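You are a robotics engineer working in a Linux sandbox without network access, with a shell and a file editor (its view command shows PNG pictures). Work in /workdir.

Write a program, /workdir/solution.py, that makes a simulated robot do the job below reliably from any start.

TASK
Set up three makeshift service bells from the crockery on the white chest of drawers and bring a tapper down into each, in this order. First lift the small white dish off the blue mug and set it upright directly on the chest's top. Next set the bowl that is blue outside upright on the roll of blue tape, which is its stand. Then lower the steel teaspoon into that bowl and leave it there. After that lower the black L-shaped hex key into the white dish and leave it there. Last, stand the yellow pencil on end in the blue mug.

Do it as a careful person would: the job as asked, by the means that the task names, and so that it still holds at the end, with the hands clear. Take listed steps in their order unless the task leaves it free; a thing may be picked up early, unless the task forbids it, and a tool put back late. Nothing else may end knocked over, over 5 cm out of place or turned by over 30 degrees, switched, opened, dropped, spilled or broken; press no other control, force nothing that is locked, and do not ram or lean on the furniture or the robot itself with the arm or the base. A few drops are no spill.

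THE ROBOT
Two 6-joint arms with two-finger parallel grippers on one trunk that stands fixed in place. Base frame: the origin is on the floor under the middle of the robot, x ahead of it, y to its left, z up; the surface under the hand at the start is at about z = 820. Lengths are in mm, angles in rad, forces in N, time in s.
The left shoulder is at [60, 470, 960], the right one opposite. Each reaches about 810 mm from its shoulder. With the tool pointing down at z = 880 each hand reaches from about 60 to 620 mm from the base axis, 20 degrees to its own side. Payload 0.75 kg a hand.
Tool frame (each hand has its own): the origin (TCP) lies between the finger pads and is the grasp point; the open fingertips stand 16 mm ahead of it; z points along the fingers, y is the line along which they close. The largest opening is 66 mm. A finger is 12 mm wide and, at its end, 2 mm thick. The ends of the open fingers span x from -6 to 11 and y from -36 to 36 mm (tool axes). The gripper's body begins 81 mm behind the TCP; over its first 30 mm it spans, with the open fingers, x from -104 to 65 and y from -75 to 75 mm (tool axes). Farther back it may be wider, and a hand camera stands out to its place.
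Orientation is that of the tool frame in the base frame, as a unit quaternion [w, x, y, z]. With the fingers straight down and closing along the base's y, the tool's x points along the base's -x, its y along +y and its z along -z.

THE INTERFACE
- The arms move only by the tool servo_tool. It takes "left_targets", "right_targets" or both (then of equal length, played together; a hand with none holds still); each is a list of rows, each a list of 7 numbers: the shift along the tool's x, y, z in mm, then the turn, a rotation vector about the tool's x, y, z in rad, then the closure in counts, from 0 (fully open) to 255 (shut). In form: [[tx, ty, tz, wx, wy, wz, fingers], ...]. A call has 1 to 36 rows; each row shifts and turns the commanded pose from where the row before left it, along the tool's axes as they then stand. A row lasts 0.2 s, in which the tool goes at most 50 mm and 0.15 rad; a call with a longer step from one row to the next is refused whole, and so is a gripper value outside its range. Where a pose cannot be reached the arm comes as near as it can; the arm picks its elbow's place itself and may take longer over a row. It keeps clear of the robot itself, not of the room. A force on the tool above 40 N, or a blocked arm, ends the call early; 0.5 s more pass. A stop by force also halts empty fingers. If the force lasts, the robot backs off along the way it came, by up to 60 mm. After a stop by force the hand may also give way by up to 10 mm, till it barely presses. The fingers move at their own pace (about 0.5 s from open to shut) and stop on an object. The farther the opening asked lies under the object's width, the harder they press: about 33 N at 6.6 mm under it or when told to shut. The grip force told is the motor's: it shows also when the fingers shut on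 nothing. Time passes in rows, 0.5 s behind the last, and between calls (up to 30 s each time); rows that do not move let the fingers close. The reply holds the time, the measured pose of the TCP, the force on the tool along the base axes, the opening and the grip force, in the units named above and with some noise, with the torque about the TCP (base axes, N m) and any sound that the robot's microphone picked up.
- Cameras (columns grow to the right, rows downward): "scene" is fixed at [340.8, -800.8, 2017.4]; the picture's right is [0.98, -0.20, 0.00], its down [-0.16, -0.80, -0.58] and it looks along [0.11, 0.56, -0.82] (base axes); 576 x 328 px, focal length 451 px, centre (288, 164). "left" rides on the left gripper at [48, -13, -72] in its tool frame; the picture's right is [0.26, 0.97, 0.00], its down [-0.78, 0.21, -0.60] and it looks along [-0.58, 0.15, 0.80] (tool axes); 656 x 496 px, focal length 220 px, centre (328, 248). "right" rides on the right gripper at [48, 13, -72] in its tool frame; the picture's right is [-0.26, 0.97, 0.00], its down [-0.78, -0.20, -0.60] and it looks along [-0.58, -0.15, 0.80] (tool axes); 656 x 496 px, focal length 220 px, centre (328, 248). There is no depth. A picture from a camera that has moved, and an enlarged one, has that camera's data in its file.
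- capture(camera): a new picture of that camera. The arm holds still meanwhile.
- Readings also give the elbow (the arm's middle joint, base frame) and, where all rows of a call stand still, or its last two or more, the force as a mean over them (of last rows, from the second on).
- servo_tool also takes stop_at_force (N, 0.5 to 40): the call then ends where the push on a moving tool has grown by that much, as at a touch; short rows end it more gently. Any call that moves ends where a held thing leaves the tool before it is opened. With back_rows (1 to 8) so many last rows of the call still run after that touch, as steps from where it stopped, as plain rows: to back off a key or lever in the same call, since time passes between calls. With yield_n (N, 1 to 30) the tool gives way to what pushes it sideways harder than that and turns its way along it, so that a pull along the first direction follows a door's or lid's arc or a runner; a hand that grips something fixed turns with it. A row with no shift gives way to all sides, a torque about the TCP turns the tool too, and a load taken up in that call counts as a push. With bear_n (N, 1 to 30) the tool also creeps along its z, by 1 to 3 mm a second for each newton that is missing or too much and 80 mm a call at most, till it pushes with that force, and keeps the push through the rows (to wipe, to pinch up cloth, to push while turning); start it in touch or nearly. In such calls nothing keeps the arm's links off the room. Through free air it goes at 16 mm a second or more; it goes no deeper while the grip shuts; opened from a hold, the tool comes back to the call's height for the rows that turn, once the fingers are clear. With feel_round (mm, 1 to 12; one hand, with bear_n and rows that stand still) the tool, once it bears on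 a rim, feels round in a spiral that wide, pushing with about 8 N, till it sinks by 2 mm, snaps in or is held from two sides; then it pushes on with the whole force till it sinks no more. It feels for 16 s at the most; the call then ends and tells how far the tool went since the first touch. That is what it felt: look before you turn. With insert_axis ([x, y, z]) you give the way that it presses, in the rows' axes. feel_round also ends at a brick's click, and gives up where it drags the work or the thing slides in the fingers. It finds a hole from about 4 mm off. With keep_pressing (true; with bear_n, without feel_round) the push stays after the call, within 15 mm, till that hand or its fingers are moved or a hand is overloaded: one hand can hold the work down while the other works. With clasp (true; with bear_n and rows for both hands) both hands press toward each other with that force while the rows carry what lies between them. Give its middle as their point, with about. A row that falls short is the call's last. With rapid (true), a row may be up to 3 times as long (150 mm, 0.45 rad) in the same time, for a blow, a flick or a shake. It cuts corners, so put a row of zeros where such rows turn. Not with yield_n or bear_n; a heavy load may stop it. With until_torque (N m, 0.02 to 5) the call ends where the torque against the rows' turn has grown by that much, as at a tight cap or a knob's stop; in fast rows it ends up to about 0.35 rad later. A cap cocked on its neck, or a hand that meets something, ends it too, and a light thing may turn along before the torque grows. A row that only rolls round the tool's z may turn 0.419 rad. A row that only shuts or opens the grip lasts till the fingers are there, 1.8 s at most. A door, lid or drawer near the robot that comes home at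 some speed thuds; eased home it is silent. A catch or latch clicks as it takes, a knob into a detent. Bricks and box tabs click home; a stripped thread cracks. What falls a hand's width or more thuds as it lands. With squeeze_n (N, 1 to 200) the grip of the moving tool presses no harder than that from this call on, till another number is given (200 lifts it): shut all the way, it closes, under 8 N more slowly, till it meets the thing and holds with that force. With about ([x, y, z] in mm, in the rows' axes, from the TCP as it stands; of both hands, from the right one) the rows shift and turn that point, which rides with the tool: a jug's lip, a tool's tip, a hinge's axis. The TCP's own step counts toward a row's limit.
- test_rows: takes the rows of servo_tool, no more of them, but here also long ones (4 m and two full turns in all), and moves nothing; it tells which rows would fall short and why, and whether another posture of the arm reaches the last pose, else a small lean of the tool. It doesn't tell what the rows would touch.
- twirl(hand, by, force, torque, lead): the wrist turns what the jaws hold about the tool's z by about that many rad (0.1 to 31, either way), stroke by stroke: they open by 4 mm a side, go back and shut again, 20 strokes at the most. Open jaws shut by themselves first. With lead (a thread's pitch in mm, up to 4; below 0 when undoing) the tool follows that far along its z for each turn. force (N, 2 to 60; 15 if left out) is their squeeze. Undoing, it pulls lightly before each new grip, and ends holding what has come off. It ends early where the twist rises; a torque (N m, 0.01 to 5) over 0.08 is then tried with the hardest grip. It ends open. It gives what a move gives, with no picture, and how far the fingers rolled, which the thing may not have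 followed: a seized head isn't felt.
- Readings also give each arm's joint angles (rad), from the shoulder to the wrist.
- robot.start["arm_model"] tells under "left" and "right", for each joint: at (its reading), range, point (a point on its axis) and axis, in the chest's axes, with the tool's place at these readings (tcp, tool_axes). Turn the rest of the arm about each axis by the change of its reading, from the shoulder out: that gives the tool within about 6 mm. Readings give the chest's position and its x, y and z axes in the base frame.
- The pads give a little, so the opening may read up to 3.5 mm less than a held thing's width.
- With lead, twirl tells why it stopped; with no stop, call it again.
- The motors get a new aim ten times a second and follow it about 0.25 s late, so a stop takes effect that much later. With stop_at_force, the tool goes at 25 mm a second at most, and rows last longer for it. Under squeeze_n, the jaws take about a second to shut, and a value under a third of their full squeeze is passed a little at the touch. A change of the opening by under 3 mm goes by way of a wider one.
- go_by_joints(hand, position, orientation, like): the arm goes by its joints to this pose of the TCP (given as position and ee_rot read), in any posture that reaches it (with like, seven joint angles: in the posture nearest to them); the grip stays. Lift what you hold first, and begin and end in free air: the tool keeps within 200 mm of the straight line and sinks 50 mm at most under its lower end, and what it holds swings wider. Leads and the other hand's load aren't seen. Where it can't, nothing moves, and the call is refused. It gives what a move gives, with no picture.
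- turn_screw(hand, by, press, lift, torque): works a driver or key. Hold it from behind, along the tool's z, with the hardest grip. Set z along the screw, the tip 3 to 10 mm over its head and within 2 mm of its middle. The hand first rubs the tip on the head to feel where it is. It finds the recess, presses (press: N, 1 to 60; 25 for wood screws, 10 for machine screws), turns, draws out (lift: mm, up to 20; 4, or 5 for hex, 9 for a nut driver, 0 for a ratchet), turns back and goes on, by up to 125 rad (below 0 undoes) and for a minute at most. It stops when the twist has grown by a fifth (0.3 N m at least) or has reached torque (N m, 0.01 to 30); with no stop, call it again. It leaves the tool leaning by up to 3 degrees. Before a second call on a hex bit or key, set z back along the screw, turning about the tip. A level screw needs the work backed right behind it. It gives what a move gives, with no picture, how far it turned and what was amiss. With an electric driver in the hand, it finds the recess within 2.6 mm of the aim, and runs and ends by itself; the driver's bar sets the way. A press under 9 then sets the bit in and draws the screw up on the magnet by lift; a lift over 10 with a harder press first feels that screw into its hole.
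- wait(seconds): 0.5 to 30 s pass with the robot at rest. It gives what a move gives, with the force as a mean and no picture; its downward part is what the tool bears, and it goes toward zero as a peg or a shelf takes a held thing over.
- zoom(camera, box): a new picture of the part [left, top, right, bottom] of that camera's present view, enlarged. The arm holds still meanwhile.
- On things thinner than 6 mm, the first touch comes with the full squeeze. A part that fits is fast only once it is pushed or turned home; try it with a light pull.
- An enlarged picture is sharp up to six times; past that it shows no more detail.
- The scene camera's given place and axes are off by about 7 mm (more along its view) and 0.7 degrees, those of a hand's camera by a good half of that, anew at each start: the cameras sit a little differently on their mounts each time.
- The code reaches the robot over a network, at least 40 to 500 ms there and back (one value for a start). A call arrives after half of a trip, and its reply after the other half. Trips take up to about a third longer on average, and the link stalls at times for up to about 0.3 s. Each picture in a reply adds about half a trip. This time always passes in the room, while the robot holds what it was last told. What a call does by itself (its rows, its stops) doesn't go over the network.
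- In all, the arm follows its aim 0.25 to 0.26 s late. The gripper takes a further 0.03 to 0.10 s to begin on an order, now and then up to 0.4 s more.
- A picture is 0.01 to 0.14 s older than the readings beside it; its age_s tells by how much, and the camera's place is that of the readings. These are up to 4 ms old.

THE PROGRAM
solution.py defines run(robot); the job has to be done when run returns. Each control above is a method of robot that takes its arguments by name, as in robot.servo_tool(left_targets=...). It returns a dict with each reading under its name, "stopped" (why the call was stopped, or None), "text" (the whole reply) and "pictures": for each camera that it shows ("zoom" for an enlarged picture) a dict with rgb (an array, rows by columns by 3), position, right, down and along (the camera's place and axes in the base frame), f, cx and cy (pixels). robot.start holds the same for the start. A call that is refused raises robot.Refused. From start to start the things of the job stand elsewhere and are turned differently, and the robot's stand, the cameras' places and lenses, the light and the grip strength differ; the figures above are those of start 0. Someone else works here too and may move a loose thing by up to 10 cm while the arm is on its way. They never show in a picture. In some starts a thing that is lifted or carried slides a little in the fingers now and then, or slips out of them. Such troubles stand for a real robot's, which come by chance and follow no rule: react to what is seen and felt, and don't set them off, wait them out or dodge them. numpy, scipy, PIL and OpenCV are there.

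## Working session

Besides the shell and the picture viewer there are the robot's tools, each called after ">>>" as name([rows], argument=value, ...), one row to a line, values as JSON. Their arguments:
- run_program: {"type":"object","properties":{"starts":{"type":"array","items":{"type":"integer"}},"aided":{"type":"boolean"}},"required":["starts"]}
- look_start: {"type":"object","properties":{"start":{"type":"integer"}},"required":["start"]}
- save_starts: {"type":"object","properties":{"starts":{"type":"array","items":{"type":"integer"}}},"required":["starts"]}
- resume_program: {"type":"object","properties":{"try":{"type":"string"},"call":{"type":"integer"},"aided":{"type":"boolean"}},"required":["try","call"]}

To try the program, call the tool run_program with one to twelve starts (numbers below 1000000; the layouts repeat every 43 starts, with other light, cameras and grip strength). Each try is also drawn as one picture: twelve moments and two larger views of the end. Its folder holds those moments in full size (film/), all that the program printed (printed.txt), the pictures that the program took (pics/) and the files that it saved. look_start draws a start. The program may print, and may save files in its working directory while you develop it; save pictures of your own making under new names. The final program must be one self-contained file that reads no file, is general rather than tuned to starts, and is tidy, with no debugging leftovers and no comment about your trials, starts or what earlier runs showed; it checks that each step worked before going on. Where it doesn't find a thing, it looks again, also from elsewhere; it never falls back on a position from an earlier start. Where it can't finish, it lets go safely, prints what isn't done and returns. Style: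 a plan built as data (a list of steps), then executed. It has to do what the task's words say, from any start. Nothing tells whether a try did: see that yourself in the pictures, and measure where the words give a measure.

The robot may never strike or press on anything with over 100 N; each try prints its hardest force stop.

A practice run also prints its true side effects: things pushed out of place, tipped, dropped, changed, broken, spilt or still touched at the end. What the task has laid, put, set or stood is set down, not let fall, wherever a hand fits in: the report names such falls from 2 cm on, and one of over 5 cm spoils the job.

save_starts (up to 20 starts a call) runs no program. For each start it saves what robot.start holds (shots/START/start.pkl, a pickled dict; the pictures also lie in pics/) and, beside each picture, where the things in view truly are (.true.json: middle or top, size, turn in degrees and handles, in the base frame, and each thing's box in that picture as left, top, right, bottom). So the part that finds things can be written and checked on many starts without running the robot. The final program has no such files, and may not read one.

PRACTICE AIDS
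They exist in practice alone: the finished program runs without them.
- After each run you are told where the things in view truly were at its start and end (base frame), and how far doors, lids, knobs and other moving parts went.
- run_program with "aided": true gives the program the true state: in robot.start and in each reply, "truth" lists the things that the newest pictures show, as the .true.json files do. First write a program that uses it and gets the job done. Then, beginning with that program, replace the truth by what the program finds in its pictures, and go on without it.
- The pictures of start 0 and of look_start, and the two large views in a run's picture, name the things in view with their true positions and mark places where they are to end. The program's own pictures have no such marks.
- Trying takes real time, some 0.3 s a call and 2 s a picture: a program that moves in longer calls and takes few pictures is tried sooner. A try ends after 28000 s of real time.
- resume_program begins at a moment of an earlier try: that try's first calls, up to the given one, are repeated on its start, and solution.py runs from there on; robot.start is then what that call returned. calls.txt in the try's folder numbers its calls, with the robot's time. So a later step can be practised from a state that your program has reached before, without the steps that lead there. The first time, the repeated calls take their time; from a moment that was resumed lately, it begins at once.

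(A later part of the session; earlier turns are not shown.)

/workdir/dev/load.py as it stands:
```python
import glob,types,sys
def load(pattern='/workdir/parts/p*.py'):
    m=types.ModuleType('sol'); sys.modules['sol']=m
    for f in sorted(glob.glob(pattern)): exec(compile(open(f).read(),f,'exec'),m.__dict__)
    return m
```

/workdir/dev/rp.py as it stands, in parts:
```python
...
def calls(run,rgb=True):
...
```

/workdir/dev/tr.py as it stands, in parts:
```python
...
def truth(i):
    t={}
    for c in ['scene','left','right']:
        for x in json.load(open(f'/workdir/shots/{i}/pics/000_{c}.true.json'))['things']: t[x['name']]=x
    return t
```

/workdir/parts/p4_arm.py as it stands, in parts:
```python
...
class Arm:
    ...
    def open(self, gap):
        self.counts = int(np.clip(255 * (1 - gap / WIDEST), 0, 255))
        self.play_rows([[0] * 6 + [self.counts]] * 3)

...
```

```bash
cd /workdir; cat parts/p6_plan.py parts/p8_steps.py
```

```text
# ---------------------------------------------------------------- planning

def lying(pose):
    """The frame that has a thing's place and heading, with z up."""
    return shift(pose[:3, 3]) @ turn("z", np.arctan2(pose[1, 0], pose[0, 0]))


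def grasps(shape):
    """Tool poses that grip the shape, in its frame, and what speaks against each."""
    if isinstance(shape, Round):
        radius, height, flare, depth = shape.rim
        heading, side, tilt = np.array(list(product(np.arange(24) * 15 * DEG, (1, -1), shape.tilts))).T
        wall = turn("z", heading) @ shift(radius, 0, height) @ turn("y", flare) @ shift(0, 0, -depth)
        poses = wall @ turn("z", side * np.pi / 2) @ turn("y", np.pi + tilt * DEG)
        return poses @ shift(-FINGERTIP), (tilt / 45) ** 2
    along, side, tilt = np.array(list(product(shape.holds, (0, np.pi), shape.tilts))).T
    poses = shift(along, 0, 5 * abs(np.sin(tilt * DEG))) @ turn("z", side) @ turn("y", np.pi + tilt * DEG)
    return poses @ shift(-FINGERTIP), (tilt / 45) ** 2


def crowding(gap):
    return np.where(gap > 3, ((30 - np.minimum(gap, 30)) / 20) ** 3, np.inf)


def hand_gap(table, arm, poses, opening, gripped=()):
    """The least gap that the arm leaves at each pose; the fingers may touch the top and what is gripped."""
    body = np.concatenate([place_balls(poses, arm.body), arm.links(poses)], -2)
    fingers = place_balls(poses, finger_balls(opening))
    return np.minimum(table.clearance(body, gripped[:1]) - 3, table.clearance(fingers, gripped, floor=not gripped) + 6)


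def pick_costs(table, arm, shape, poses):
    costs = arm.strain(poses) + arm.strain(arm.raised(poses, 60)) / 4
    able = np.isfinite(costs)
    gaps = [hand_gap(table, arm, arm.raised(poses[able], h), shape.opening, (shape,)) for h in (0, 40)]
    costs[able] += crowding(np.min(gaps, 0))
    return costs


def best_release(table, arm, shape, holds, hold_costs, goal):
    """The cheapest pair of a hold (the shape's pose in the tool frame) and one of the goal's poses."""
    poses = goal.poses[:, None] @ inverse(holds)
    costs = hold_costs + goal.costs[:, None] + arm.strain(poses) + arm.strain(arm.raised(poses, goal.approach)) / 4
    costs += ramp(np.pi - lean(poses), 45 * DEG, 95 * DEG)
    costs[poses[..., 2, 3] < goal.lowest] = np.inf
    order, best = np.argsort(costs, axis=None), (np.inf, None, None)
    for batch in np.split(order, np.arange(100, len(order), 100)):
        batch = batch[costs.flat[batch] < best[0]]
        if not len(batch):
            break
        at = poses.reshape(-1, 4, 4)[batch]
        gaps = [hand_gap(table, arm, arm.raised(at, h), shape.opening - 10, (shape,)) for h in (0, 40)]
        totals = costs.flat[batch] + crowding(np.min(gaps, 0))
        if totals.min() < best[0]:
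            best = (totals.min(), *np.unravel_index(batch[totals.argmin()], costs.shape))
    return best


@dataclass
class Goal:
    poses: np.ndarray       # where the thing may be let go
    costs: np.ndarray
    approach: float = 30.0  # height from which it is lowered
    lowest: float = TOP     # of the TCP


@dataclass
class Move:
    cost: float
    arm: Arm = None
    grasp: np.ndarray = None    # the tool's pose
    end: np.ndarray = None      # the thing's pose
    spot: np.ndarray = None     # the place on the top, if it is set down there


HEADINGS = turn("z", np.arange(24) * 15 * DEG)


def on_top(spot):
    return Goal(shift(spot) @ HEADINGS, np.zeros(len(HEADINGS)))


def into(table, step):
    """The poses in which a step's thing rests on or in its support."""
    pitch, x, y, z, cost = np.array(step.seats, float).T
    seats = shift(x, y, z) @ turn("y", pitch * DEG)
    poses = shift(table.things[step.support][:3, 3]) @ HEADINGS[:, None] @ seats
    return Goal(poses.reshape(-1, 4, 4), np.tile(cost, len(HEADINGS)), step.approach,
                table.things[step.support][2, 3] + step.lowest)


def picks(table, arm, shape):
    """The grasps that the arm can make, as tool poses, and their costs."""
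    poses, costs = grasps(shape)
    poses = lying(table.things[shape]) @ poses
    costs = costs + pick_costs(table, arm, shape, poses)
    return poses[np.isfinite(costs)], costs[np.isfinite(costs)]


def direct_move(table, arms, shape, goal, options=None):
    best = Move(np.inf)
    for arm in arms:
        poses, costs = options[arm] if options else picks(table, arm, shape)
        if len(poses) and costs.min() < best.cost:
            cost, end, grasp = best_release(table, arm, shape, inverse(poses) @ lying(table.things[shape]), costs, goal)
            if cost < best.cost:
                best = Move(cost, arm, poses[grasp], goal.poses[end])
    return best


def free_spots(table, shape, arms, count):
    """Free places for the shape, roomy ones within reach of these arms first, and what speaks against each."""
    spots = level_grid(table.top[:3, 3], HALF_TOP, 15) + TOP * UP
    spots = spots[table.margin(spots) > shape.radius + 15]
    column = np.array([(0, 0, z, 0.0) for z in (3, 20, 45, 65)])
    room = np.full(len(spots), np.inf)
    for other, pose in table.things.items():
        if other is not shape:
            local = place(inverse(pose), spots[:, None] + column[:, :3])
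            room = np.minimum(room, other.distance(local).min(1) - shape.radius)
    costs = crowding(room - 6) + ramp(-room, -70, -30) / 2
    far = sum(ramp(apart(shift(spots), shift(arm.shoulder)), 540, 800) ** 2 for arm in arms)
    chosen = []
    for i in np.argsort(costs + 4 * far):
        if np.isfinite(costs[i]) and len(chosen) < count and all(np.abs(spots[i] - spots[k]).max() > 35 for k in chosen):
            chosen.append(i)
    return spots[chosen], costs[chosen]


def moves_to_top(table, arms, shape, within_reach_of, count):
    options = {arm: picks(table, arm, shape) for arm in arms}
    for spot, cost in zip(*free_spots(table, shape, within_reach_of, count)):
        move = direct_move(table, arms, shape, on_top(spot), options)
        if move.arm:
            yield Move(move.cost + cost, move.arm, move.grasp, move.end, spot)


RELAY = 1.5     # the cost of setting a thing down in between


def next_move(table, arms, step):
    """The move that does the step, or the first of two where the thing has to change hands or be gripped anew."""
    goal = into(table, step)
    best = direct_move(table, arms, step.thing, goal)
    if best.cost > RELAY:
        for first in moves_to_top(table, arms, step.thing, arms, 8):
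            if first.cost + RELAY < best.cost:
                first.cost += RELAY + direct_move(table.changed(step.thing, first.end), arms, step.thing, goal).cost
                best = min(best, first, key=lambda move: move.cost)
    return best


def with_later_steps(table, arms, move, step, later):
    """The cost of a move and of the later steps as they would follow it."""
    table, cost = table.changed(step.thing, move.end), move.cost
    for step in later:
        if step.thing in table.things and step.support in table.things:
            cost += min(next_move(table, arms, step).cost, 30)
            table = table.changed(step.thing, into(table, step).poses[0])
    return cost


def choose_move(table, arms, step, later):
    if step.support is not CHEST:
        return next_move(table, arms, step)
    moves = list(moves_to_top(table, arms, step.thing, arms, 8))
    return min(moves, key=lambda move: with_later_steps(table, arms, move, step, later), default=Move(np.inf))


def path_gap(table, arm, poses):
    """The least gap that the arm and its load leave on the way through the poses."""
    angles = arm.solve(np.array(poses))
    way = arm.chain(np.vstack([np.linspace(a, b, int(abs(b - a).max() / 0.04) + 2)
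                               for a, b in zip(angles, angles[1:])]))[-1]
    if arm.load is None:
        return hand_gap(table, arm, way, arm.gap).min()
    shape, hold = arm.load
    return min(hand_gap(table, arm, way, arm.gap, (shape,)).min(),
               table.clearance(place_balls(way @ hold, shape.balls), (shape,)).min())


def route(table, arm, end):
    """Poses that lead to the end over the things, and no higher than that takes."""
    start = arm.pose
    ends_gap = min(path_gap(table, arm, [pose, pose]) for pose in (start, end))
    routes = []
    for height in np.arange(min(start[2, 3], end[2, 3]), TOP + 400, 20):
        poses = [arm.raised(pose, height - pose[2, 3]) for pose in (start, end) if height > pose[2, 3]] + [end]
        routes.append((min(path_gap(table, arm, [start] + poses), 28, ends_gap - 3), -height, poses))
        if routes[-1][0] == min(28, ends_gap - 3):
            break
    return max(routes, key=lambda entry: entry[:2])[2]


# ---------------------------------------------------------------- the plan

@dataclass
class Step:
    words: str
    thing: object
    support: object
    seats: tuple = ()       # ways to rest on the support: pitch in degrees, x, y, z in its frame, cost
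    approach: float = 30.0  # height above the seat from which the thing is lowered
    lowest: float = 0.0     # least height of the TCP over the support's foot


PLAN = [
    Step("set the white dish on the chest's top", DISH, CHEST),
    Step("set the blue bowl on the roll of tape", BOWL, TAPE, [(0, 0, 0, 18, 0)], 35),
    Step("lower the teaspoon into the bowl", SPOON, BOWL,
         [(22, -16, 0, 45, 0.3), (30, -24, 0, 42, 0), (38, -28, 0, 47, 0.1), (45, -28, 0, 54, 0.4)], 75),
    Step("lower the hex key into the dish", KEY, DISH,
         [(15, -15, -15, 16.5, 0), (20, -18, -15, 19.5, 0.1), (26, -18, -15, 24, 0.5)], 45),
    Step("stand the pencil in the mug", PENCIL, MUG,
         [(pitch, x, 0, z, cost) for slope, x, z, cost in ((90, 0, 92, 0), (81, -6, 91, 0.05), (72, -13, 88, 0.4))
          for pitch in (slope, slope + 180)], 115, 112),
]
```

```bash
cd /workdir; cat parts/p9_job.py dev/harness.py; cat /tmp/t1.py /tmp/t2.py
```

```text
# ---------------------------------------------------------------- doing it

def note(*words):
    pass


LYING = spread(7, 7, 0.5, 0.003, 0.003, 0.06)      # doubt about a mapped thing that rests on something
HELD = spread(4, 1.5, 4, 0.06, 0.1, 0.06)          # doubt about a held thing, in the tool's axes


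class Job:
    def __init__(self, robot):
        self.robot = robot
        self.arms = [Arm(robot, hand) for hand in ("left", "right")]
        self.table = None

    def go(self, arm, pose):
        arm.travel(route(self.table, arm, pose))

    def look(self, arm):
        """A view from the hand, with the arm's pose set right by it."""
        view = arm.view(self.table.top)
        held = ()
        if arm.load:
            shape, hold = arm.load
            held = (shape,)
            view.held = view.open.copy()
            view.cover(place(arm.pose @ hold, shape.hull if isinstance(shape, Round) else shape.balls[:, :3]), 12)
        ok = arm.locate(view, self.table.landmarks(view, held))
        note("locate", ok, arm.play[:6] / DEG, arm.play[6:])
        return view

    def find_again(self, view, shape):
        pose = self.table.things[shape]
        mask = self.table.mask(view, shape, pose)
        bases = [pose @ turn("z", angle * DEG) for angle in ((0,) if isinstance(shape, Round) else range(-9, 10, 3))]
        poses = likely_poses(view, shape, bases, level_grid((0, 0), (12, 12), 2), mask, 1) + [pose]
        seen = max((fit(view, shape, near, LYING, 4, mask) for near in poses), key=lambda s: s.quality)
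        note("find", shape.name, "%.2f %.2f %.2f" % (seen.support, seen.share, seen.colour), difference(seen.pose, pose) * [1, 1, 1, 57, 57, 57])
        return seen

    def check_load(self, arm, view):
        shape, hold = arm.load
        pose, axes = arm.pose @ hold, np.kron(np.eye(2), arm.pose[:3, :3])
        about = lever(pose[:3, 3] - arm.pose[:3, 3]) @ axes
        seen = max((fit(view, shape, pose, about @ HELD @ about.T, 24, view.held, seed) for seed in range(3)), key=lambda s: s.support)
        new = inverse(arm.pose) @ seen.pose
        note("load", shape.name, "%.2f %.2f %.2f" % (seen.support, seen.share, seen.colour), difference(new, hold) * [1, 1, 1, 57, 57, 57], "gap", arm.gap)
        if seen.support > 0.6 and isinstance(shape, Round):
            arm.load = shape, new

    def pick(self, arm, shape, grasp):
        grip = inverse(lying(self.table.things[shape])) @ grasp
        arm.open(WIDEST)
        if not arm.calibrated:
            arm.travel([shift(365, 140 * arm.side, 1135) @ turn("z", -0.8 * arm.side) @ turn("y", np.pi - 0.25)])
            self.look(arm)
        self.go(arm, arm.raised(grasp, 75))
        for height in (40, 25 if isinstance(shape, Round) else 14):
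            seen = self.find_again(self.look(arm), shape)
            if seen.quality < 0.45:
                raise Setback(f"the {shape.name} is not where it was")
            self.table.things[shape] = seen.pose
            grasp = lying(seen.pose) @ grip
            if height < 40:
                arm.open(shape.opening)
            arm.steer(arm.raised(grasp, height))
            arm.settle(arm.raised(grasp, height), 3.0, 3)
        if isinstance(shape, Round):
            arm.steer(arm.raised(grasp, 10))
            arm.settle(grasp)
        else:
            arm.touch_down(grasp, 11, 14)
        note("grasp", difference(arm.pose, grasp) * [1, 1, 1, 57, 57, 57])
        arm.shut(200)
        self.robot.capture(camera=arm.hand)
        note("shut", arm.gap, difference(arm.pose, grasp) * [1, 1, 1, 57, 57, 57])
        arm.load = shape, inverse(grasp) @ self.table.things[shape]
        arm.travel([arm.raised(grasp, 50)])
        self.check_load(arm, self.look(arm))

    def put(self, arm, step, spot, end):
        shape = step.thing
        goal = into(self.table, step) if spot is None else on_top(spot)
        release = end @ inverse(arm.load[1])
        self.go(arm, arm.raised(release, goal.approach + 20))
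        view = self.look(arm)
        self.check_load(arm, view)
        if spot is None:
            seen = self.find_again(view, step.support)
            if seen.quality > 0.5:
                end = shift(seen.pose[:3, 3] - self.table.things[step.support][:3, 3]) @ end
                self.table.things[step.support] = seen.pose
        if isinstance(shape, Round):
            held = arm.pose @ arm.load[1]
            release = end @ inverse(arm.load[1])
        else:
            release = end @ inverse(arm.load[1])
        arm.settle(arm.raised(release, goal.approach), 3.0, 4)
        self.check_load(arm, self.look(arm))
        note("SCENE", release[:3, 3])
        for height in np.linspace(goal.approach, 14, int(goal.approach / 25) + 2)[1:]:
            arm.steer(arm.raised(release, height))
        arm.settle(arm.raised(release, 14), 3.0, 2)
        arm.touch_down(release, 11, 3 if shape in (KEY, SPOON) else 20)
        note("release", difference(arm.pose, release) * [1, 1, 1, 57, 57, 57])
        self.table.things[shape] = end
        arm.load = None
        arm.open(shape.opening - 10)
        back = arm.pose @ shift(0, 0, -45) if shape is PENCIL else arm.raised(arm.pose, 60)
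        arm.travel([back])

    def do(self, step, later):
        for _ in range(4):
            move = choose_move(self.table, self.arms, step, later)
            if move.arm is None:
                return False
            note("MOVE", step.thing.name, move.arm.hand, "%.1f" % move.cost, move.spot, "tilt %.0f" % (180 - lean(move.grasp) / DEG))
            arm, pose = move.arm, self.table.things[step.thing]
            end = move.end @ inverse(lying(pose)) @ pose
            try:
                self.pick(arm, step.thing, move.grasp)
                self.put(arm, step, move.spot, end)
                done = move.spot is None or step.support is CHEST
            except Setback as setback:
                note("SETBACK", setback)
                done = False
                arm.load = None
                arm.open(30)
                arm.travel([arm.raised(arm.pose, 60)])
            self.go(arm, arm.home)
            self.survey()
            if done:
                return True
        return False

    def run(self):
        for arm in self.arms:
            arm.travel([arm.home])
        self.survey()
        for k, step in enumerate(PLAN):
            if not self.do(step, PLAN[k + 1:]):
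                print("Not done:", step.words)


def run(robot):
    Job(robot).run()
"""Development wrapper: logs calls, gives notes, and (aided) may replace the survey by truth."""
import pickle, time, traceback, os, numpy as np
from load import load
np.set_printoptions(precision=1,suppress=True,linewidth=200)
N={'dish':'small dish','bowl':'cereal bowl','tape':'masking tape','spoon':'teaspoon','hex key':'hex key','pencil':'pencil','mug':'mug','bottle':'water bottle'}
class Proxy:
    def __init__(s,robot):
        s.r=robot; s.start=robot.start; s.Refused=robot.Refused; s.n=0; s.truth={}; s.f=open('calls.pkl','wb'); s.store('start',{},robot.start)
    def store(s,name,kw,r):
        for t in r.get('truth',[]): s.truth[t['name']]=t
        r=dict(r); r['pictures']={c:{k:v for k,v in p.items() if k!='rgb'} for c,p in r.get('pictures',{}).items()}
        pickle.dump((s.n,name,kw,r),s.f); s.f.flush()
    def __getattr__(s,name):
        def call(**kw):
            r=getattr(s.r,name)(**kw); s.n+=1; s.store(name,kw,r); return r
        return call
def tpose(S,T,s):
    t=T[N[s.name]]; P=S.shift(*t['centre'][:2],t['foot_top_z'][0])@S.turn('z',t['yaw']*S.DEG)
    return P@S.shift(-18.5,0,0) if s is S.MUG else P@S.shift(0,-15.5,0) if s is S.KEY else P
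def brief(T,names=None):
    return ' | '.join('%s %s y%.0f t%.0f'%(n[-6:],np.array(t['centre']),t['yaw'],t['tilt']) for n,t in T.items() if 'tilt' in t and n not in('lid','water bottle') and (names is None or n in names))
def main(robot,truth_survey=False,tiles=None,patch=None):
    S=load(); p=Proxy(robot); log=open('notes.txt','w'); t0=time.process_time()
    cur=[None]
    def note(*a):
        if a[0]=='MOVE': cur[0]=N[a[1]]
        if a[0]=='SCENE':
            q=p.start['pictures']['scene']; d=a[1]-q['position']; z=d@q['along']; u=q['cx']+q['f']*(d@q['right'])/z; v=q['cy']+q['f']*(d@q['down'])/z-12
            u=np.clip(u,88,576-88); v=np.clip(v,50,328-50); p.zoom(camera='scene',box=[int(u-88),int(v-50),int(u+88),int(v+50)])
        t=p.truth.get(cur[0]); extra=' @ %s z%s y%.0f t%.0f'%(np.array(t['centre'][:2]).astype(int),np.array(t['foot_top_z']).astype(int),t['yaw'],t['tilt']) if t and a[0] in('shut','load','release','SETBACK','find') else ''
        print('%4d'%p.n,*a,extra,file=log,flush=True)
    S.note=note
    if truth_survey:
        def survey(job):
            if tiles: tiles(p)
            else: p.capture(camera='scene')
            T=p.truth; note('TRUTH',brief(T))
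            job.table=S.Table(S.shift(T['white chest top']['top']),{s:tpose(S,T,s) for s in (S.DISH,S.BOWL,S.TAPE,S.MUG,S.BOTTLE,S.SPOON,S.KEY,S.PENCIL) if N[s.name] in T})
        S.Job.survey=survey
    if patch: patch(S,p,note)
    try: S.run(p)
    except Exception: traceback.print_exc(); note(traceback.format_exc())
    note('END cpu %.0f'%(time.process_time()-t0))
def tiles(g):
    def proj(pic,P):
        d=np.asarray(P,float)-pic['position']; z=d@pic['along']
        return np.stack([pic['cx']+pic['f']*(d@pic['right'])/z,pic['cy']+pic['f']*(d@pic['down'])/z],-1)
    p=g.capture(camera='scene')['pictures']['scene']; c=np.array(g.truth['white chest top']['top'])
    X,Y=np.meshgrid(np.linspace(-250,230,13),np.linspace(-450,450,25)); P=np.c_[X.ravel(),Y.ravel(),0*X.ravel()]+c
    uv=proj(p,np.r_[P,P[P[:,0]>c[0]-120]+[0,0,110]]); H,W=p['rgb'].shape[:2]
    uv=uv[(uv>=0).all(1)&(uv<[W,H]).all(1)]; k=np.linalg.norm(c-p['position'])/p['f']/1.25; w,h=W/k,H/k
    n=int(np.ceil(np.ptp(uv[:,1])/h-.05))
    for top in np.linspace(uv[:,1].min(),uv[:,1].max()-h,n):
        u=uv[(uv[:,1]>=top)&(uv[:,1]<=top+h),0]; m=int(np.ceil(np.ptp(u)/w-.1))
        for left in (np.linspace(u.min(),u.max()-w,m) if m>1 else [(u.min()+u.max()-w)/2]):
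            left=np.clip(left,0,W-w); top=np.clip(top,0,H-h); g.zoom(camera='scene',box=[int(x) for x in (left,top,left+w,top+h)])
import sys; sys.path.insert(0,'dev'); from mos import *; import pickle,time,glob
from load import load
if "sol" not in sys.modules: load()
from sol import *
np.set_printoptions(precision=1,suppress=True,linewidth=170)
N={'dish':'small dish','bowl':'cereal bowl','tape':'masking tape','spoon':'teaspoon','hex key':'hex key','pencil':'pencil','mug':'mug','bottle':'water bottle'}
def tpose(T,s):
    t=T[N[s.name]]; P=shift(*t['centre'][:2],t['foot_top_z'][0])@turn('z',t['yaw']*DEG)
    return P@shift(-18.5,0,0) if s is MUG else P@shift(0,-15.5,0) if s is KEY else P
def draw(v,items):
    im=v.rgb.copy()
    for s,P in items:
        if P is None: continue
        for u in v.edges(s,P,v.open)[1]: cv2.circle(im,(int(u[0]*16),int(u[1]*16)),14,(255,0,0),-1,cv2.LINE_AA,4)
    return im
if __name__=='__main__':
  ims=[]
  for i in range(1,13):
    L=pickle.load(open(f'runs/006_start{i}/log.pkl','rb')); T=L[-1]['truth']; t0=time.time()
    wide=L[0]['pic']; cam=camera_pose(wide); top=shift(550,100,TOP)
    v=View(wide,cam,top); A=lever(top[:3,3]-cam[:3,3]); cd=spread(6,6,8,.008,.008,.008); doubt=A@cd@A.T+spread(20,20,.1,1e-4,1e-4,1e-4)
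    s=search(v,CHEST,[shift(0,0,TOP)],level_grid((560,100),(200,450),5),doubt,count=6); top=s.pose
    v=View(joined(wide,[l['pic'] for l in L if l['tag']=='tile']),cam,top)
    A=lever(top[:3,3]-cam[:3,3]); doubt=A@cd@A.T+spread(20,20,.1,1e-4,1e-4,1e-4)
    s2=max((fit(v,CHEST,top,doubt,12,seed=k) for k in range(3)),key=lambda s:s.quality); top=s2.pose
    cam2=cam.copy(); cam2[:3,:3]=top[:3,:3].T@cam[:3,:3]; top=cam2@inverse(cam)@top; d=np.array([0,0,1.])-0.5*cam2[:3,2]*-1*cam2[2,2]; d*=(TOP-top[2,3])/d[2]; cam2[:3,3]+=d; top[:3,3]+=d; v.pose=cam2
    print(i,'chest q %.2f %.2f'%(s.quality,s2.quality),top[:3,3]-T['white chest top']['top'],'cam',difference(cam2,cam)*[1,1,1,57,57,57],'%.1fs'%(time.time()-t0))
    flat=spread(8,8,.3,.002,.002,.1); items=[(CHEST,top)]; mask=v.open.copy(); base=top[:3,3]-T['white chest top']['top']
    out=[]
    for sh in (TAPE,BOWL,MUG,DISH,BOTTLE,PENCIL,KEY,SPOON):
        t0=time.time(); z=TOP+(94 if sh is DISH else 0)
        s=search(v,sh,[shift(0,0,z)@turn('z',a) for a in sh.yaws],level_grid(top[:3,3],HALF_TOP+10,3 if isinstance(sh,Round) else 2.5),flat,mask)
        items.append((sh,s.pose))
        if s.pose is None: print('    ',sh.name,'none'); continue
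        e=difference(s.pose,tpose(T,sh)) if N[sh.name] in T else np.zeros(6)
        out.append('%s %.2f/%.2f/%.2f %s%s %.1fs'%(sh.name[:4],s.support,s.share,s.colour,e[:2]-base[:2],' %.0f'%(e[5]/DEG) if isinstance(sh,Slim) else '',time.time()-t0))
        if sh is not MUG: v.cover(place(s.pose,sh.hull if isinstance(sh,Round) else sh.balls[:,:3]),5,mask)
        if sh is DISH: v.cover(place(items[-2][1],MUG.hull),5,mask)
    print('    ',' | '.join(out[:4])); print('    ',' | '.join(out[4:]))
    ims.append(draw(v,items))
  pickle.dump(ims,open('/tmp/ims.pkl','wb'))
import sys; sys.path.insert(0,'dev'); import pickle,time; from tr import truth
from load import load; load(); from sol import *
sys.path.insert(0,'/tmp'); from t1 import tpose,N
from sol import *
import sol
np.set_printoptions(precision=0,suppress=True,linewidth=170)
class R: pass
def table_of(T):
    return sol.Table(shift(T['white chest top']['top']),{s:tpose(T,s) for s in (DISH,BOWL,TAPE,MUG,BOTTLE,SPOON,KEY,PENCIL) if N[s.name] in T})
for i in map(int,sys.argv[1:]):
    r=R(); r.start=pickle.load(open(f'shots/{i}/start.pkl','rb')); arms=[Arm(r,h) for h in('left','right')]
    t=table_of(truth(i)); out=[]
    for k,step in enumerate(PLAN):
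        for n in range(3):
            t0=time.time(); m=choose_move(t,arms,step,PLAN[k+1:])
            if m.arm is None: out.append(step.thing.name+' NONE'); break
            rel=m.end@inverse(lying(t.things[step.thing]))@m.grasp
            out.append('%s %s %.1f t%.0f/%.0f%s (%.0fs)'%(step.thing.name[:4],m.arm.hand[0],m.cost,180-lean(m.grasp)/DEG,180-lean(rel)/DEG,'' if m.spot is None else m.spot[:2],time.time()-t0))
            t=t.changed(step.thing,m.end)
            if m.spot is None or k==0: break
    print(i,' | '.join(out),flush=True)
```

View /workdir/start0/pics/000_scene.png

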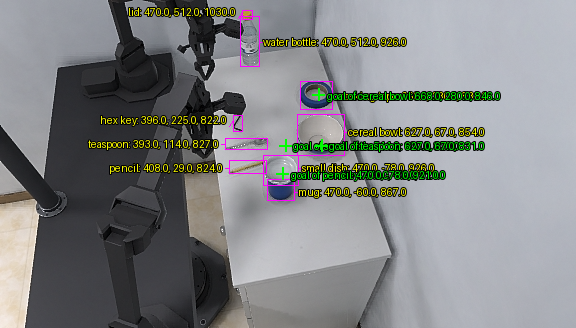

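```bash
cd /workdir; cat dev/rp.py dev/looks.py dev/exp_bowl.py dev/load.py dev/mos.py dev/tr.py; ls runs | tr '\n' ' '; ls shots | tr '\n' ' '; ls runs/009_start0 runs/009_start0/pics | head -80 | tr '\n' ' '
```

```text
"""Replays a logged run offline."""
import pickle,glob,cv2,numpy as np,os
def calls(run,rgb=True):
    d=glob.glob(f'/workdir/runs/{run}')[0]; f=open(d+'/calls.pkl','rb'); out=[]
    while True:
        try: out.append(pickle.load(f))
        except (EOFError,pickle.UnpicklingError): break
    files=sorted(glob.glob(d+'/pics/*.png'),key=lambda f:(int(os.path.basename(f).split('_')[0]),f)); k=0
    for c in out:
        for cam in sorted(c[3]['pictures']):
            if k<len(files): c[3]['pictures'][cam]['file']=files[k]; assert cam in files[k][-10:],(cam,files[k])
            k+=1
    return d,out
def full(d,c):
    n,name,kw,r=c; r=dict(r); r['pictures']={k:dict(p,rgb=np.ascontiguousarray(cv2.imread(p['file'])[:,:,::-1])) for k,p in r['pictures'].items()}
    return r
def pic(run,n):
    d,c=calls(run); return list(full(d,c[n])['pictures'].values())[0]['rgb']
class End(BaseException): pass
class Replay:
    class Refused(Exception): pass
    def __init__(s,run,stop=10**9):
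        s.d,s.c=calls(run); s.start=full(s.d,s.c[0]); s.n=0; s.stop=stop; s.truth={t['name']:t for t in s.start.get('truth',[])}
    def __getattr__(s,name):
        def call(**kw):
            s.n+=1
            if s.n>=len(s.c) or s.n>s.stop: raise End('end')
            if s.c[s.n][1]!=name: raise End('diverged at %d: %s, logged %s'%(s.n,name,s.c[s.n][1]))
            r=full(s.d,s.c[s.n])
            for t in r.get('truth',[]): s.truth[t['name']]=t
            return r
        return call
import sys,numpy as np,cv2
from load import load
S=sys.modules.get('sol') or load()
from rp import *; from harness import tpose,N; from mos import mosaic
S.note=lambda *a:None
np.set_printoptions(precision=1,suppress=True,linewidth=200)
ALL=(S.DISH,S.BOWL,S.TAPE,S.MUG,S.BOTTLE,S.SPOON,S.KEY,S.PENCIL)
class Fake: pass
def true_table(T): return S.Table(S.shift(T['white chest top']['top']),{s:tpose(S,T,s) for s in ALL if N[s.name] in T and T[N[s.name]]['tilt']<6})
def looks(run):
    d,C=calls(run); f=Fake(); f.start=full(d,C[0]); arms={h:S.Arm(f,h) for h in('left','right')}; T={}
    for c in C:
        n,name,kw,r=c
        for t in r.get('truth',[]): T[t['name']]=t
        if 'left_position' in r:
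            for a in arms.values(): a.take_reading(r)
        if name=='capture' and kw['camera']!='scene':
            a=arms[kw['camera']]; f.capture=lambda camera:full(d,c); t=true_table(T); v=a.view(t.top)
            ok=a.locate(v,t.landmarks(v,[s for s in t.things if t.things[s][2,3]>825 and s is not S.DISH or s is S.PENCIL]))
            yield n,a,v,t,dict(T)
def ortho(v,P,xs,ys,z,k=4):
    X,Y=np.meshgrid(np.arange(*xs,1/k),np.arange(*ys,1/k)); pts=np.stack([X,Y,np.broadcast_to(z,X.shape)],-1) if not isinstance(z,str) else np.stack([X,0*X,-Y],-1)
    uv=v.project(S.place(P,pts.reshape(-1,3))).reshape(*X.shape,2).astype(np.float32)
    im=cv2.remap(v.rgb,uv,None,cv2.INTER_CUBIC)
    for x in range(int(np.ceil(xs[0]/10))*10,xs[1],10): im[:(8 if x%50 else 20),int((x-xs[0])*k)]=(255,0,0)
    for y in range(int(np.ceil(ys[0]/10))*10,ys[1],10): im[int((y-ys[0])*k),:(8 if y%50 else 20)]=(255,0,0)
    return im
def draw(v,items,im=None,col=(255,0,0)):
    im=v.rgb.copy() if im is None else im
    for s,P in items:
        if P is None: continue
        for u in v.edges(s,P,v.open)[1]: cv2.circle(im,(int(u[0]*16),int(u[1]*16)),14,col,-1,cv2.LINE_AA,4)
    return im
import numpy as np
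def patch(cases):
  def p(S,px,note):
    from harness import brief
    DEG=S.DEG
    def grasp(heading,side,tilt,depth,dflare,k):
        r=np.interp(68-depth,S.BOWL.section[4:,1],S.BOWL.section[4:,0]); flare=np.arctan2(73.3-r,depth)+dflare*DEG
        yaw=k*depth*np.tan(tilt*DEG)/73*side
        return S.turn('z',heading)@S.shift(r,0,68-depth)@S.turn('z',yaw)@S.turn('y',flare)@S.turn('z',side*np.pi/2)@S.turn('y',np.pi+tilt*DEG)@S.shift(-S.FINGERTIP)
    def run(job):
        for a in job.arms: a.travel([a.home])
        job.survey(); arm=job.arms[0]; B=S.BOWL; arm.open(66)
        arm.travel([S.shift(365,140,1135)@S.turn('z',-.8)@S.turn('y',np.pi-.25)]); job.look(arm); home=job.table.things[B][:3,3].copy()
        def tb():
            t=px.truth['cereal bowl']; return np.array(t['centre']),t['tilt'],t['yaw']
        for tilt,depth,dfl,k,force in cases:
            try:
                c,t,_=tb(); P=S.shift(c[0],c[1],820); job.table.things[B]=P
                G=np.array([P@grasp(h*DEG,s,tilt,depth,dfl,k) for h in range(0,360,10) for s in(1,-1)]); cost=S.pick_costs(job.table,arm,B,G)+np.linalg.norm(arm.wrist(G),axis=1)/300; g=G[cost.argmin()]
                if not np.isfinite(cost.min()): note('R',tilt,depth,'infeasible'); continue
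                job.go(arm,arm.raised(g,depth+30)); job.look(arm); arm.open(36); arm.steer(arm.raised(g,20)); arm.steer(arm.raised(g,8)); arm.settle(g); y0=tb()[2]; arm.shut(force)
                hold=S.inverse(g)@P; arm.load=(B,hold); out=['R t%d d%d f%d k%.1f N%d D%.0f:'%(tilt,depth,dfl,k,force,np.linalg.norm(arm.wrist(g))),'gap %.1f t%.0f y%.0f'%(arm.gap,tb()[1],(tb()[2]-y0+180)%360-180)]
                def st():
                    c,t,_=tb(); out.append('| %.1f t%.0f'%(arm.gap,t)+' '+str(np.rint(S.place(S.inverse(arm.pose),[c])[0]-S.place(hold,[(0,0,34)])[0]).astype(int)))
                up=arm.raised(g,60); arm.travel([up]); st()
                w=S.unit(arm.wrist(g)*[1,1,0]); arm.travel([S.shift(-w*70)@up,S.shift(np.cross(w,S.UP)*40)@S.shift(-w*30)@up,up]); px.wait(seconds=8); st()
                note(*out)
                e=S.shift(home-P[:3,3])@g; arm.travel([arm.raised(e,30)]); arm.steer(arm.raised(e,16)); arm.touch_down(e,12,10)
            except S.Setback as e: note('R',tilt,depth,str(e)[:60])
            arm.load=None; arm.open(40); arm.travel([arm.raised(arm.pose,depth+40)])
    S.Job.run=run
  return p
import glob,types,sys
def load(pattern='/workdir/parts/p*.py'):
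    m=types.ModuleType('sol'); sys.modules['sol']=m
    for f in sorted(glob.glob(pattern)): exec(compile(open(f).read(),f,'exec'),m.__dict__)
    return m
import cv2,numpy as np
def mosaic(ims,cols,path,scale=1.,labels=None):
    h=max(i.shape[0] for i in ims); w=max(i.shape[1] for i in ims); out=[]
    for k,i in enumerate(ims):
        o=np.zeros((h,w,3),np.uint8); o[:i.shape[0],:i.shape[1]]=i[:,:,::-1] if i.ndim==3 else i[:,:,None]
        if scale!=1: o=cv2.resize(o,None,fx=scale,fy=scale,interpolation=cv2.INTER_AREA)
        cv2.putText(o,str(k if labels is None else labels[k]),(4,16),0,0.5,(0,0,255),1); out.append(o)
    while len(out)%cols: out.append(out[0]*0)
    cv2.imwrite(path,np.vstack([np.hstack(out[r:r+cols]) for r in range(0,len(out),cols)]))
import json,numpy as np
def truth(i):
    t={}
    for c in ['scene','left','right']:
        for x in json.load(open(f'/workdir/shots/{i}/pics/000_{c}.true.json'))['things']: t[x['name']]=x
    return t
003_start0 004_start0 005_start0 006_start1 006_start10 006_start11 006_start12 006_start2 006_start3 006_start4 006_start5 006_start6 006_start7 006_start8 006_start9 007_start0 008_start0 008_start1 008_start2 008_start3 009_start0 009_start1 009_start10 009_start11 009_start12 009_start2 009_start3 009_start4 009_start5 009_start6 009_start7 009_start9 010_start21 010_start30 010_start64 0 1 10 11 12 13 14 15 16 17 18 19 2 20 21 22 23 24 25 26 27 28 29 3 30 31 4 5 6 7 8 9 runs/009_start0: calls.pkl calls.txt film film.png notes.txt pics printed.txt solution.py  runs/009_start0/pics: 000_left.json 000_left.png 000_right.json 000_right.png 000_scene.json 000_scene.png 004_scene.json 004_scene.png 005_zoom.json 005_zoom.png 006_zoom.json 006_zoom.png 007_zoom.json 007_zoom.png 011_right.json 011_right.png 014_right.json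 014_right.png 016_right.json 016_right.png 023_right.json 023_right.png 026_right.json 026_right.png 028_right.json 028_right.png 031_right.json 031_right.png 032_zoom.json 032_zoom.png 049_scene.json 049_scene.png 050_zoom.json 050_zoom.png 051_zoom.json 051_zoom.png 052_zoom.json 052_zoom.png 055_left.json 055_left.png 059_left.json 059_left.png 061_left.json 061_left.png 073_left.json 073_left.png 075_left.json 075_left.png 078_left.json 078_left.png 081_left.json 081_left.png 082_zoom.json 082_zoom.png 099_scene.json 099_scene.png 100_zoom.json 100_zoom.png 101_zoom.json 101_zoom.png 102_zoom.json 102_zoom.png 106_left.json 106_left.png 109_left.json 109_left.png 123_left.json 123_left.png 125_left.json 
```

```bash
cd /workdir; cat > /tmp/lay.py <<'E'
import sys; sys.path.insert(0,'dev'); from tr import truth
import numpy as np
for i in range(32):
    T=truth(i); f=lambda n:('%4d %4d'%tuple(T[n]['centre'][:2])+(' %4d'%T[n]['yaw'] if n in('teaspoon','hex key','pencil','mug') else '')) if n in T else '-'
    d=lambda n:'%3d/%3d'%tuple(np.hypot(T[n]['centre'][0]-60,T[n]['centre'][1]-s*470) for s in(1,-1))
    print('%2d'%i,'top %d %4d'%tuple(T['white chest top']['top'][:2]),'| mug',f('mug'),'| bowl',f('cereal bowl'),d('cereal bowl'),'| tape',f('masking tape'),d('masking tape'),'| sp',f('teaspoon'),'| key',f('hex key'),'| pen',f('pencil'))
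E
python3 /tmp/lay.py
```

```text
 0 top 511  100 | mug  470  -60   90 | bowl  627   67 695/780 | tape  668  280 636/965 | sp  393  114    0 | key  396  225 -124 | pen  408   29 -170
 1 top 511  100 | mug  528 -122   90 | bowl  661  -92 822/709 | tape  573  277 548/906 | sp  343   93  100 | key  400  283 -150 | pen  297 -105   97
 2 top 511  200 | mug  470 -162   90 | bowl  640 -123 829/675 | tape  549   95 616/747 | sp  354   32 -174 | key  353  119    9 | pen  352  -33   12
 3 top 511  100 | mug  556 -122   90 | bowl  585   27 686/722 | tape  645  302 608/968 | sp  479  191   26 | key  319  190 -138 | pen  452   12  -66
 4 top 511  100 | mug  470 -210   90 | bowl  625 -103 804/673 | tape  471  175 505/764 | sp  468  -37   82 | key  319  114 -131 | pen  345 -155  -43
 5 top 511  200 | mug  470 -193   90 | bowl  641 -129 834/673 | tape  562   96 626/756 | sp  398  -44  -96 | key  340   93  -68 | pen  328 -176   85
 6 top 511  100 | mug  470 -234   90 | bowl  641 -123 830/676 | tape  492   92 574/708 | sp  345  -31  169 | key  328  186  -57 | pen  344 -219  -42
 7 top 511  200 | mug  590  -22   90 | bowl  650  110 691/827 | tape  631  390 576/1032 | sp  361  185 -163 | key  360  297  -67 | pen  504  -32   87
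 8 top 561  100 | mug  520 -299   90 | bowl  655 -173 876/665 | tape  541  102 605/747 | sp  397  -83   12 | key  425  -21    4 | pen  401 -272  -61
 9 top 511  150 | mug  470 -136   90 | bowl  631  -59 778/703 | tape  582  196 589/846 | sp  301  140   89 | key  454  144  -73 | pen  384 -132   81
10 top 511  200 | mug  564  -22   90 | bowl  624  110 669/809 | tape  670  377 617/1043 | sp  366  266  -82 | key  563  280   75 | pen  396  100  -25
11 top 511  150 | mug  544  -72   90 | bowl  604   60 681/759 | tape  627  236 613/905 | sp  355  137  -81 | key  461  249  152 | pen  444   38  -91
12 top 511  200 | mug  470 -189   90 | bowl  645  -74 798/706 | tape  524  223 525/833 | sp  312  117 -105 | key  389  219   76 | pen  352 -177 -113
13 top 561  100 | mug  520 -277   90 | bowl  580 -145 805/613 | tape  622   45 704/762 | sp  360 -111   98 | key  454   99    6 | pen  413 -165  -93
14 top 561  100 | mug  520 -262   90 | bowl  624  -82 789/684 | tape  582  138 618/801 | sp  402  -79 -144 | key  442   41  114 | pen  436 -234  109
15 top 561  250 | mug  520 -146   90 | bowl  580  -14 710/691 | tape  672  150 690/871 | sp  354    8  -97 | key  435  105   48 | pen  440  -69  -97
16 top 511  150 | mug  470 -163   90 | bowl  631  -65 782/700 | tape  558  137 599/785 | sp  340    8 -150 | key  399  156  -95 | pen  333 -125   41
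17 top 511  100 | mug  470 -302   90 | bowl  530 -170 794/557 | tape  535  131 583/766 | sp  362 -125  -21 | key  359  108  138 | pen  319 -273   66
18 top 561  100 | mug  520 -173   90 | bowl  682 -122 858/712 | tape  538  174 562/802 | sp  384    5 -139 | key  401  123  142 | pen  400 -151   86
19 top 511  100 | mug  470 -256   90 | bowl  661 -151 864/680 | tape  412  113 501/681 | sp  360 -161 -177 | key  382    1  -11 | pen  353 -265  134
20 top 511  150 | mug  470 -161   90 | bowl  627  -54 772/703 | tape  494  219 501/814 | sp  326    9 -126 | key  378  191 -106 | pen  341 -161  107
21 top 511  200 | mug  470  -85   90 | bowl  530   47 632/698 | tape  649  213 642/901 | sp  363  220  -26 | key  344  348  -22 | pen  362   26  157
22 top 511  100 | mug  470 -181   90 | bowl  648 -105 822/692 | tape  564  169 587/813 | sp  508    6   90 | key  395  165   39 | pen  389 -214 -107
23 top 511  300 | mug  470   14   90 | bowl  640  122 676/828 | tape  473  343 432/911 | sp  431  138    9 | key  325  375  -89 | pen  400  -14  -97
24 top 511  200 | mug  564  -22   90 | bowl  630  128 664/826 | tape  645  351 596/1008 | sp  332  132 -132 | key  441  254    3 | pen  397  -43 -155
25 top 511  100 | mug  470 -205   90 | bowl  576  -57 737/660 | tape  545  117 599/761 | sp  363   14    6 | key  401  135  158 | pen  344 -167  102
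26 top 511  100 | mug  470 -243   90 | bowl  622 -109 806/667 | tape  595  147 624/816 | sp  365   57  179 | key  404  143  132 | pen  334 -160   62
27 top 511  300 | mug  470  -63   90 | bowl  530   69 617/715 | tape  669  272 640/959 | sp  348  178   92 | key  439  225  -71 | pen  392    5  -99
28 top 511  200 | mug  553  -22   90 | bowl  613  110 659/801 | tape  562  297 530/916 | sp  336  220 -166 | key  433  388  107 | pen  430   85 -111
29 top 511  200 | mug  470  -92   90 | bowl  614   60 689/766 | tape  636  238 620/912 | sp  439   41   49 | key  365  259 -152 | pen  317  -54 -107
30 top 511  100 | mug  470  -63   90 | bowl  530   69 617/715 | tape  611  327 569/968 | sp  416  204  158 | key  379  383  107 | pen  320 -117  -61
31 top 511  200 | mug  470 -174   90 | bowl  542    4 670/676 | tape  568  223 564/859 | sp  339   31    3 | key  366  229  180 | pen  360 -170  -52
```

```bash
cd /workdir; cat > /tmp/slip.py <<'E'
import sys; sys.path.insert(0,'dev'); from looks import *
from scipy.spatial.transform import Rotation as R
import re
for run in sys.argv[1:]:
  for d in sorted(glob.glob('runs/'+run)):
    d,C=calls(os.path.basename(d)); L=open(d+'/notes.txt').read().splitlines(); cur=None; out=[]
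    for l in L:
        w=l.split()
        if len(w)<2: continue
        if w[1]=='MOVE': name=w[2] if w[2]!='hex' else 'hex key'; hand='left' if ' left ' in l else 'right'
        if w[1]=='shut': n0=int(w[0])
        if w[1] in('release','SETBACK') and n0:
            seq=[]
            for c in C[n0-1:int(w[0])+1]:
                r=c[3]
                if hand+'_position' not in r: continue
                t=[t for t in r['truth'] if t['name']==N[name]]
                if not t: continue
                q=r[hand+'_ee_rot']; M=R.from_quat([*q[1:],q[0]]).as_matrix()
                seq.append(M.T@(np.array(t[0]['centre'])-r[hand+'_position']))
            seq=np.array(seq); j=np.linalg.norm(np.diff(seq,axis=0),axis=1)
            out.append('%s %s'%(name[:4],' '.join('%d:%s'%(k,np.rint(seq[k+1]-seq[k]).astype(int)) for k in np.where(j>5)[0]))); n0=0
    print(d[-8:],' | '.join(out))
E
python3 /tmp/slip.py '009_*' | sed 's/  */ /g'; cat runs/009_start1/printed.txt | head -5; tail -5 runs/009_start1/calls.txt | cut -c1-300
```

```text
9_start0 dish | bowl | spoo | hex 1:[ 7 4 -6] | penc 
9_start1 dish | bowl | bowl 1:[-6 8 21] 10:[ 2 -2 -4] | bowl 0:[ 1 -3 6] 1:[-2 4 -5] | spoo | hex 1:[ 4 -1 3] | penc 
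_start10 dish 0:[-5 3 5] 1:[ 8 -7 2] | bowl 0:[-1 -2 8] | spoo | hex | penc 
_start11 dish | bowl 0:[ 4 -2 7] | spoo 1:[10 7 3] | hex | penc 1:[-8 3 0]
_start12 dish | bowl 0:[ 0 -3 6] | bowl 1:[-3 -3 8] 13:[ 6 0 -4] | spoo 7:[-4 -1 -5] 10:[-4 0 -6] 11:[-12 1 -19] | hex 1:[-15 41 78] | hex 1:[0 6 0] | penc 1:[-8 13 -7]
9_start2 dish 1:[ 9 1 -6] | bowl 0:[-3 4 5] 1:[ 3 9 -5] 2:[ -8 -12 -1] 3:[ 5 -4 1] | spoo | hex 1:[-4 -7 -1] | penc 1:[-7 19 0] 2:[ 7 3 -2]
9_start3 dish | bowl 0:[-13 -5 23] 1:[3 0 5] | spoo 1:[-1 7 1] | hex 1:[10 5 -1] | penc 1:[ 7 -8 -11]
9_start4 dish | bowl 0:[-10 -8 14] 1:[16 1 15] 2:[-7 -7 5] | spoo | spoo | spoo 1:[ 1 3 -4] 6:[ 3 0 -6] | hex | penc 
9_start5 dish | bowl 0:[1 1 8] 1:[12 9 14] 2:[-8 -7 0] | spoo | hex 1:[1 0 5] | penc 1:[-1 -5 -5]
9_start6 dish 1:[ 8 -6 3] | bowl 1:[ 3 -4 3] | bowl 0:[0 4 8] 1:[5 2 2] | spoo | hex 1:[-6 7 -2] | penc 1:[-18 10 -4] 2:[-3 -8 0]
9_start7 dish 1:[ 1 -4 -5] | bowl 1:[ 4 -2 -6] | spoo 1:[-3 4 0] | hex 1:[6 1 0] | penc 1:[-3 -6 -1] 2:[-5 0 2]
9_start9 dish | bowl 0:[ 2 -2 7] | bowl 0:[-5 -4 10] | bowl | bowl 1:[-10 15 28] 6:[ 3 -4 -3] | spoo 1:[-3 -6 2] | hex 1:[4 6 2] | penc 
308 408.4 s servo_tool
309 412.8 s servo_tool
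310 412.9 s capture
311 413.1 s zoom
312 413.3 s zoom
```

```bash
cd /workdir; grep -n -A42 "MOVE spoon" runs/009_start12/notes.txt | grep -v locate | cut -c1-220; grep -h SETBACK runs/009_*/notes.txt | cut -c1-200
```

```text
56: 135 MOVE spoon left 0.1 None tilt 0 
58- 138 find spoon 0.13 0.81 0.06 [ 2.6 -0.7 -0.  -0.  -0.   0.4]  @ [356 173] z[820 834] y-106 t0
59- 138 SETBACK the spoon is not where it was  @ [356 173] z[820 834] y-106 t0
60- 144 TRUTH l dish [360. -13. 831.] y86 t0 | l bowl [527. 229. 875.] y-89 t14 | g tape [526. 229. 832.] y-107 t0 | aspoon [356. 173. 827.] y-106 t0 | ex key [389. 219. 822.] y76 t0 | pencil [ 352. -177.  824.] y-113 t0
61: 144 MOVE spoon left 0.2 None tilt 0 
63- 147 find spoon 0.64 0.90 0.76 [ 0.7  2.2 -0.1  0.  -0.   0.2]  @ [356 173] z[820 834] y-106 t0
65- 149 find spoon 0.77 0.81 0.77 [ 0.1  0.1  0.1 -0.   0.   0.1]  @ [356 173] z[820 834] y-106 t0
66- 159 touch [9.8 8.1 5.7 3.3 1.2 1.1 1.2] 
67- 160 grasp [-0.9  1.4  1.2  0.3 -0.2 -0.4] 
68- 162 shut 6.7 [-1.3  1.9  1.2  0.3  0.  -0.4]  @ [354 173] z[820 834] y-106 t0
70- 164 load spoon 0.58 0.41 0.78 [ 1.4  0.1 -0.2 -2.8  1.5 -0. ] gap 6.7  @ [354 172] z[862 877] y-105 t1
72- 166 load spoon 0.53 0.38 0.57 [ 1.7  0.2 -0.9 -1.6  1.1 -0.2] gap 6.7  @ [540 236] z[919 999] y-149 t29
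73- 166 find bowl 0.08 0.49 0.95 [-8.2 13.1  0.   0.   0.  -0. ]  @ [540 236] z[919 999] y-149 t29
75- 168 load spoon 0.68 0.43 0.50 [ 3.4  2.4  6.3  1.7 -7.9  3.2] gap 6.7  @ [542 238] z[899 981] y-150 t30
76- 169 SCENE [557.6 246.7 886. ] 
77- 181 touch [ 21.4  14.  -12.5 -12.8 -13.  -13.4] 
78- 182 release [ -4.5   1.3 -13.7   1.3   1.5  -0.4]  @ [537 238] z[847 936] y-151 t33
79- 188 TRUTH l dish [360. -13. 831.] y86 t0 | l bowl [530. 230. 874.] y-93 t10 | g tape [530. 229. 832.] y-108 t0 | aspoon [550. 251. 886.] y-142 t37 | ex key [389. 219. 822.] y76 t0 | pencil [ 352. -177.  824.] y-113 t
80- 188 MOVE hex key left 0.6 None tilt 15 
82- 191 find hex key 1.00 1.00 0.94 [-0.  -0.1  0.2 -0.   0.  -0.3]  @ [389 219] z[820 825] y76 t0
84- 193 find hex key 1.00 1.00 0.94 [ 0.  -0.   0.4 -0.   0.   0.1]  @ [389 219] z[820 825] y76 t0
85- 203 touch [10.8  9.2  6.8  3.1  0.4  0.4  0.3  0.4] 
86- 204 grasp [ 1.2  2.2  0.4  0.2 -0.3  0.5] 
87- 206 shut 4.8 [-0.1  2.4  0.2  0.4 -0.3  0.3]  @ [388 219] z[820 825] y77 t0
89- 208 load hex key 1.00 0.48 0.93 [-2.4  0.3 -0.9  0.3 -1.1 -0.1] gap 4.8  @ [389 217] z[861 867] y76 t2
90- 209 SETBACK the left arm stopped: stopped in row 22 (left hand): the held thing left the tool; the commanded pose is now the measured one  @ [432 140] z[820 825] y120 t0
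91- 215 TRUTH l dish [360. -13. 831.] y86 t0 | l bowl [530. 230. 874.] y-93 t9 | g tape [530. 229. 832.] y-108 t0 | aspoon [550. 250. 886.] y-142 t38 | ex key [432. 140. 822.] y120 t0 | pencil [ 352. -177.  824.] y-113 t
92- 215 MOVE hex key left 1.5 None tilt 15 
94- 218 find hex key 1.00 1.00 0.93 [-0.1  0.1  0.2 -0.  -0.   0.3]  @ [432 140] z[820 825] y120 t0
96- 220 find hex key 1.00 1.00 0.93 [-0.   0.1  0.1 -0.  -0.   0.2]  @ [432 140] z[820 825] y120 t0
97- 230 touch [4.5 4.1 2.7 1.6 1.4 1. ] 
98- 231 grasp [-3.1  3.   1.8  0.4  0.7  0. ] 
99- 233 shut 4.7 [-2.6  3.   2.3  0.4  0.7  0. ]  @ [432 140] z[821 827] y120 t1
101- 235 load hex key 1.00 0.59 0.87 [-4.   0.3  0.1  0.4 -2.   0.6] gap 4.7  @ [434 140] z[855 862] y119 t1
103- 237 load hex key 1.00 0.59 0.89 [-4.1  0.4  0.7  0.5 -2.7  0.6] gap 4.7  @ [360   9] z[872 909] y-91 t19
  61 SETBACK the right arm stopped: stopped in row 3 (right hand): the force on the tool passed its limit at 40 N (the readings are from after the stop); the commanded pose is now the measured one  @ 
 249 SETBACK the pencil is not where it was  @ [ 311 -154] z[820 828] y97 t0
 258 SETBACK the pencil is not where it was  @ [ 311 -154] z[820 828] y97 t0
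  66 SETBACK the bowl is not where it was  @ [556 133] z[820 888] y90 t0
 138 SETBACK the spoon is not where it was  @ [356 173] z[820 834] y-106 t0
 209 SETBACK the left arm stopped: stopped in row 22 (left hand): the held thing left the tool; the commanded pose is now the measured one  @ [432 140] z[820 825] y120 t0
  70 SETBACK the right arm stopped: stopped in row 3 (right hand): the force on the tool passed its limit at 40 N (the readings are from after the stop); the commanded pose is now the measured one  @ 
  81 SETBACK the bowl is not where it was  @ [468 175] z[816 934] y-13 t15
  90 SETBACK the bowl is not where it was  @ [468 175] z[816 934] y-13 t15
  99 SETBACK the bowl is not where it was  @ [468 175] z[816 934] y-13 t15
 156 SETBACK the spoon is not where it was  @ [ 473 -150] z[820 834] y-2 t0
  71 SETBACK the right arm stopped: stopped in row 4 (right hand): the force on the tool passed its limit at 40 N (the readings are from after the stop); the commanded pose is now the measured one  @ 
  83 SETBACK the bowl is not where it was  @ [569  89] z[811 944] y172 t24
  93 SETBACK the bowl is not where it was  @ [569  89] z[811 944] y172 t24
 103 SETBACK the bowl is not where it was  @ [569  89] z[811 944] y172 t24
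  68 SETBACK the right arm stopped: stopped in row 2 (right hand): the force on the tool passed its limit at 40 N (the readings are from after the stop); the commanded pose is now the measured one  @ 
 191 SETBACK the pencil is not where it was  @ [504 -32] z[820 828] y87 t0
  64 SETBACK the left arm stopped: stopped in row 4 (left hand): the force on the tool passed its limit at 40 N (the readings are from after the stop); the commanded pose is now the measured one  @ [6
  88 SETBACK the left arm stopped: stopped in row 2 (left hand): the force on the tool passed its limit at 40 N (the readings are from after the stop); the commanded pose is now the measured one  @ [6
 113 SETBACK the left arm stopped: stopped in row 4 (left hand): the force on the tool passed its limit at 40 N (the readings are from after the stop); the commanded pose is now the measured one  @ [6
```

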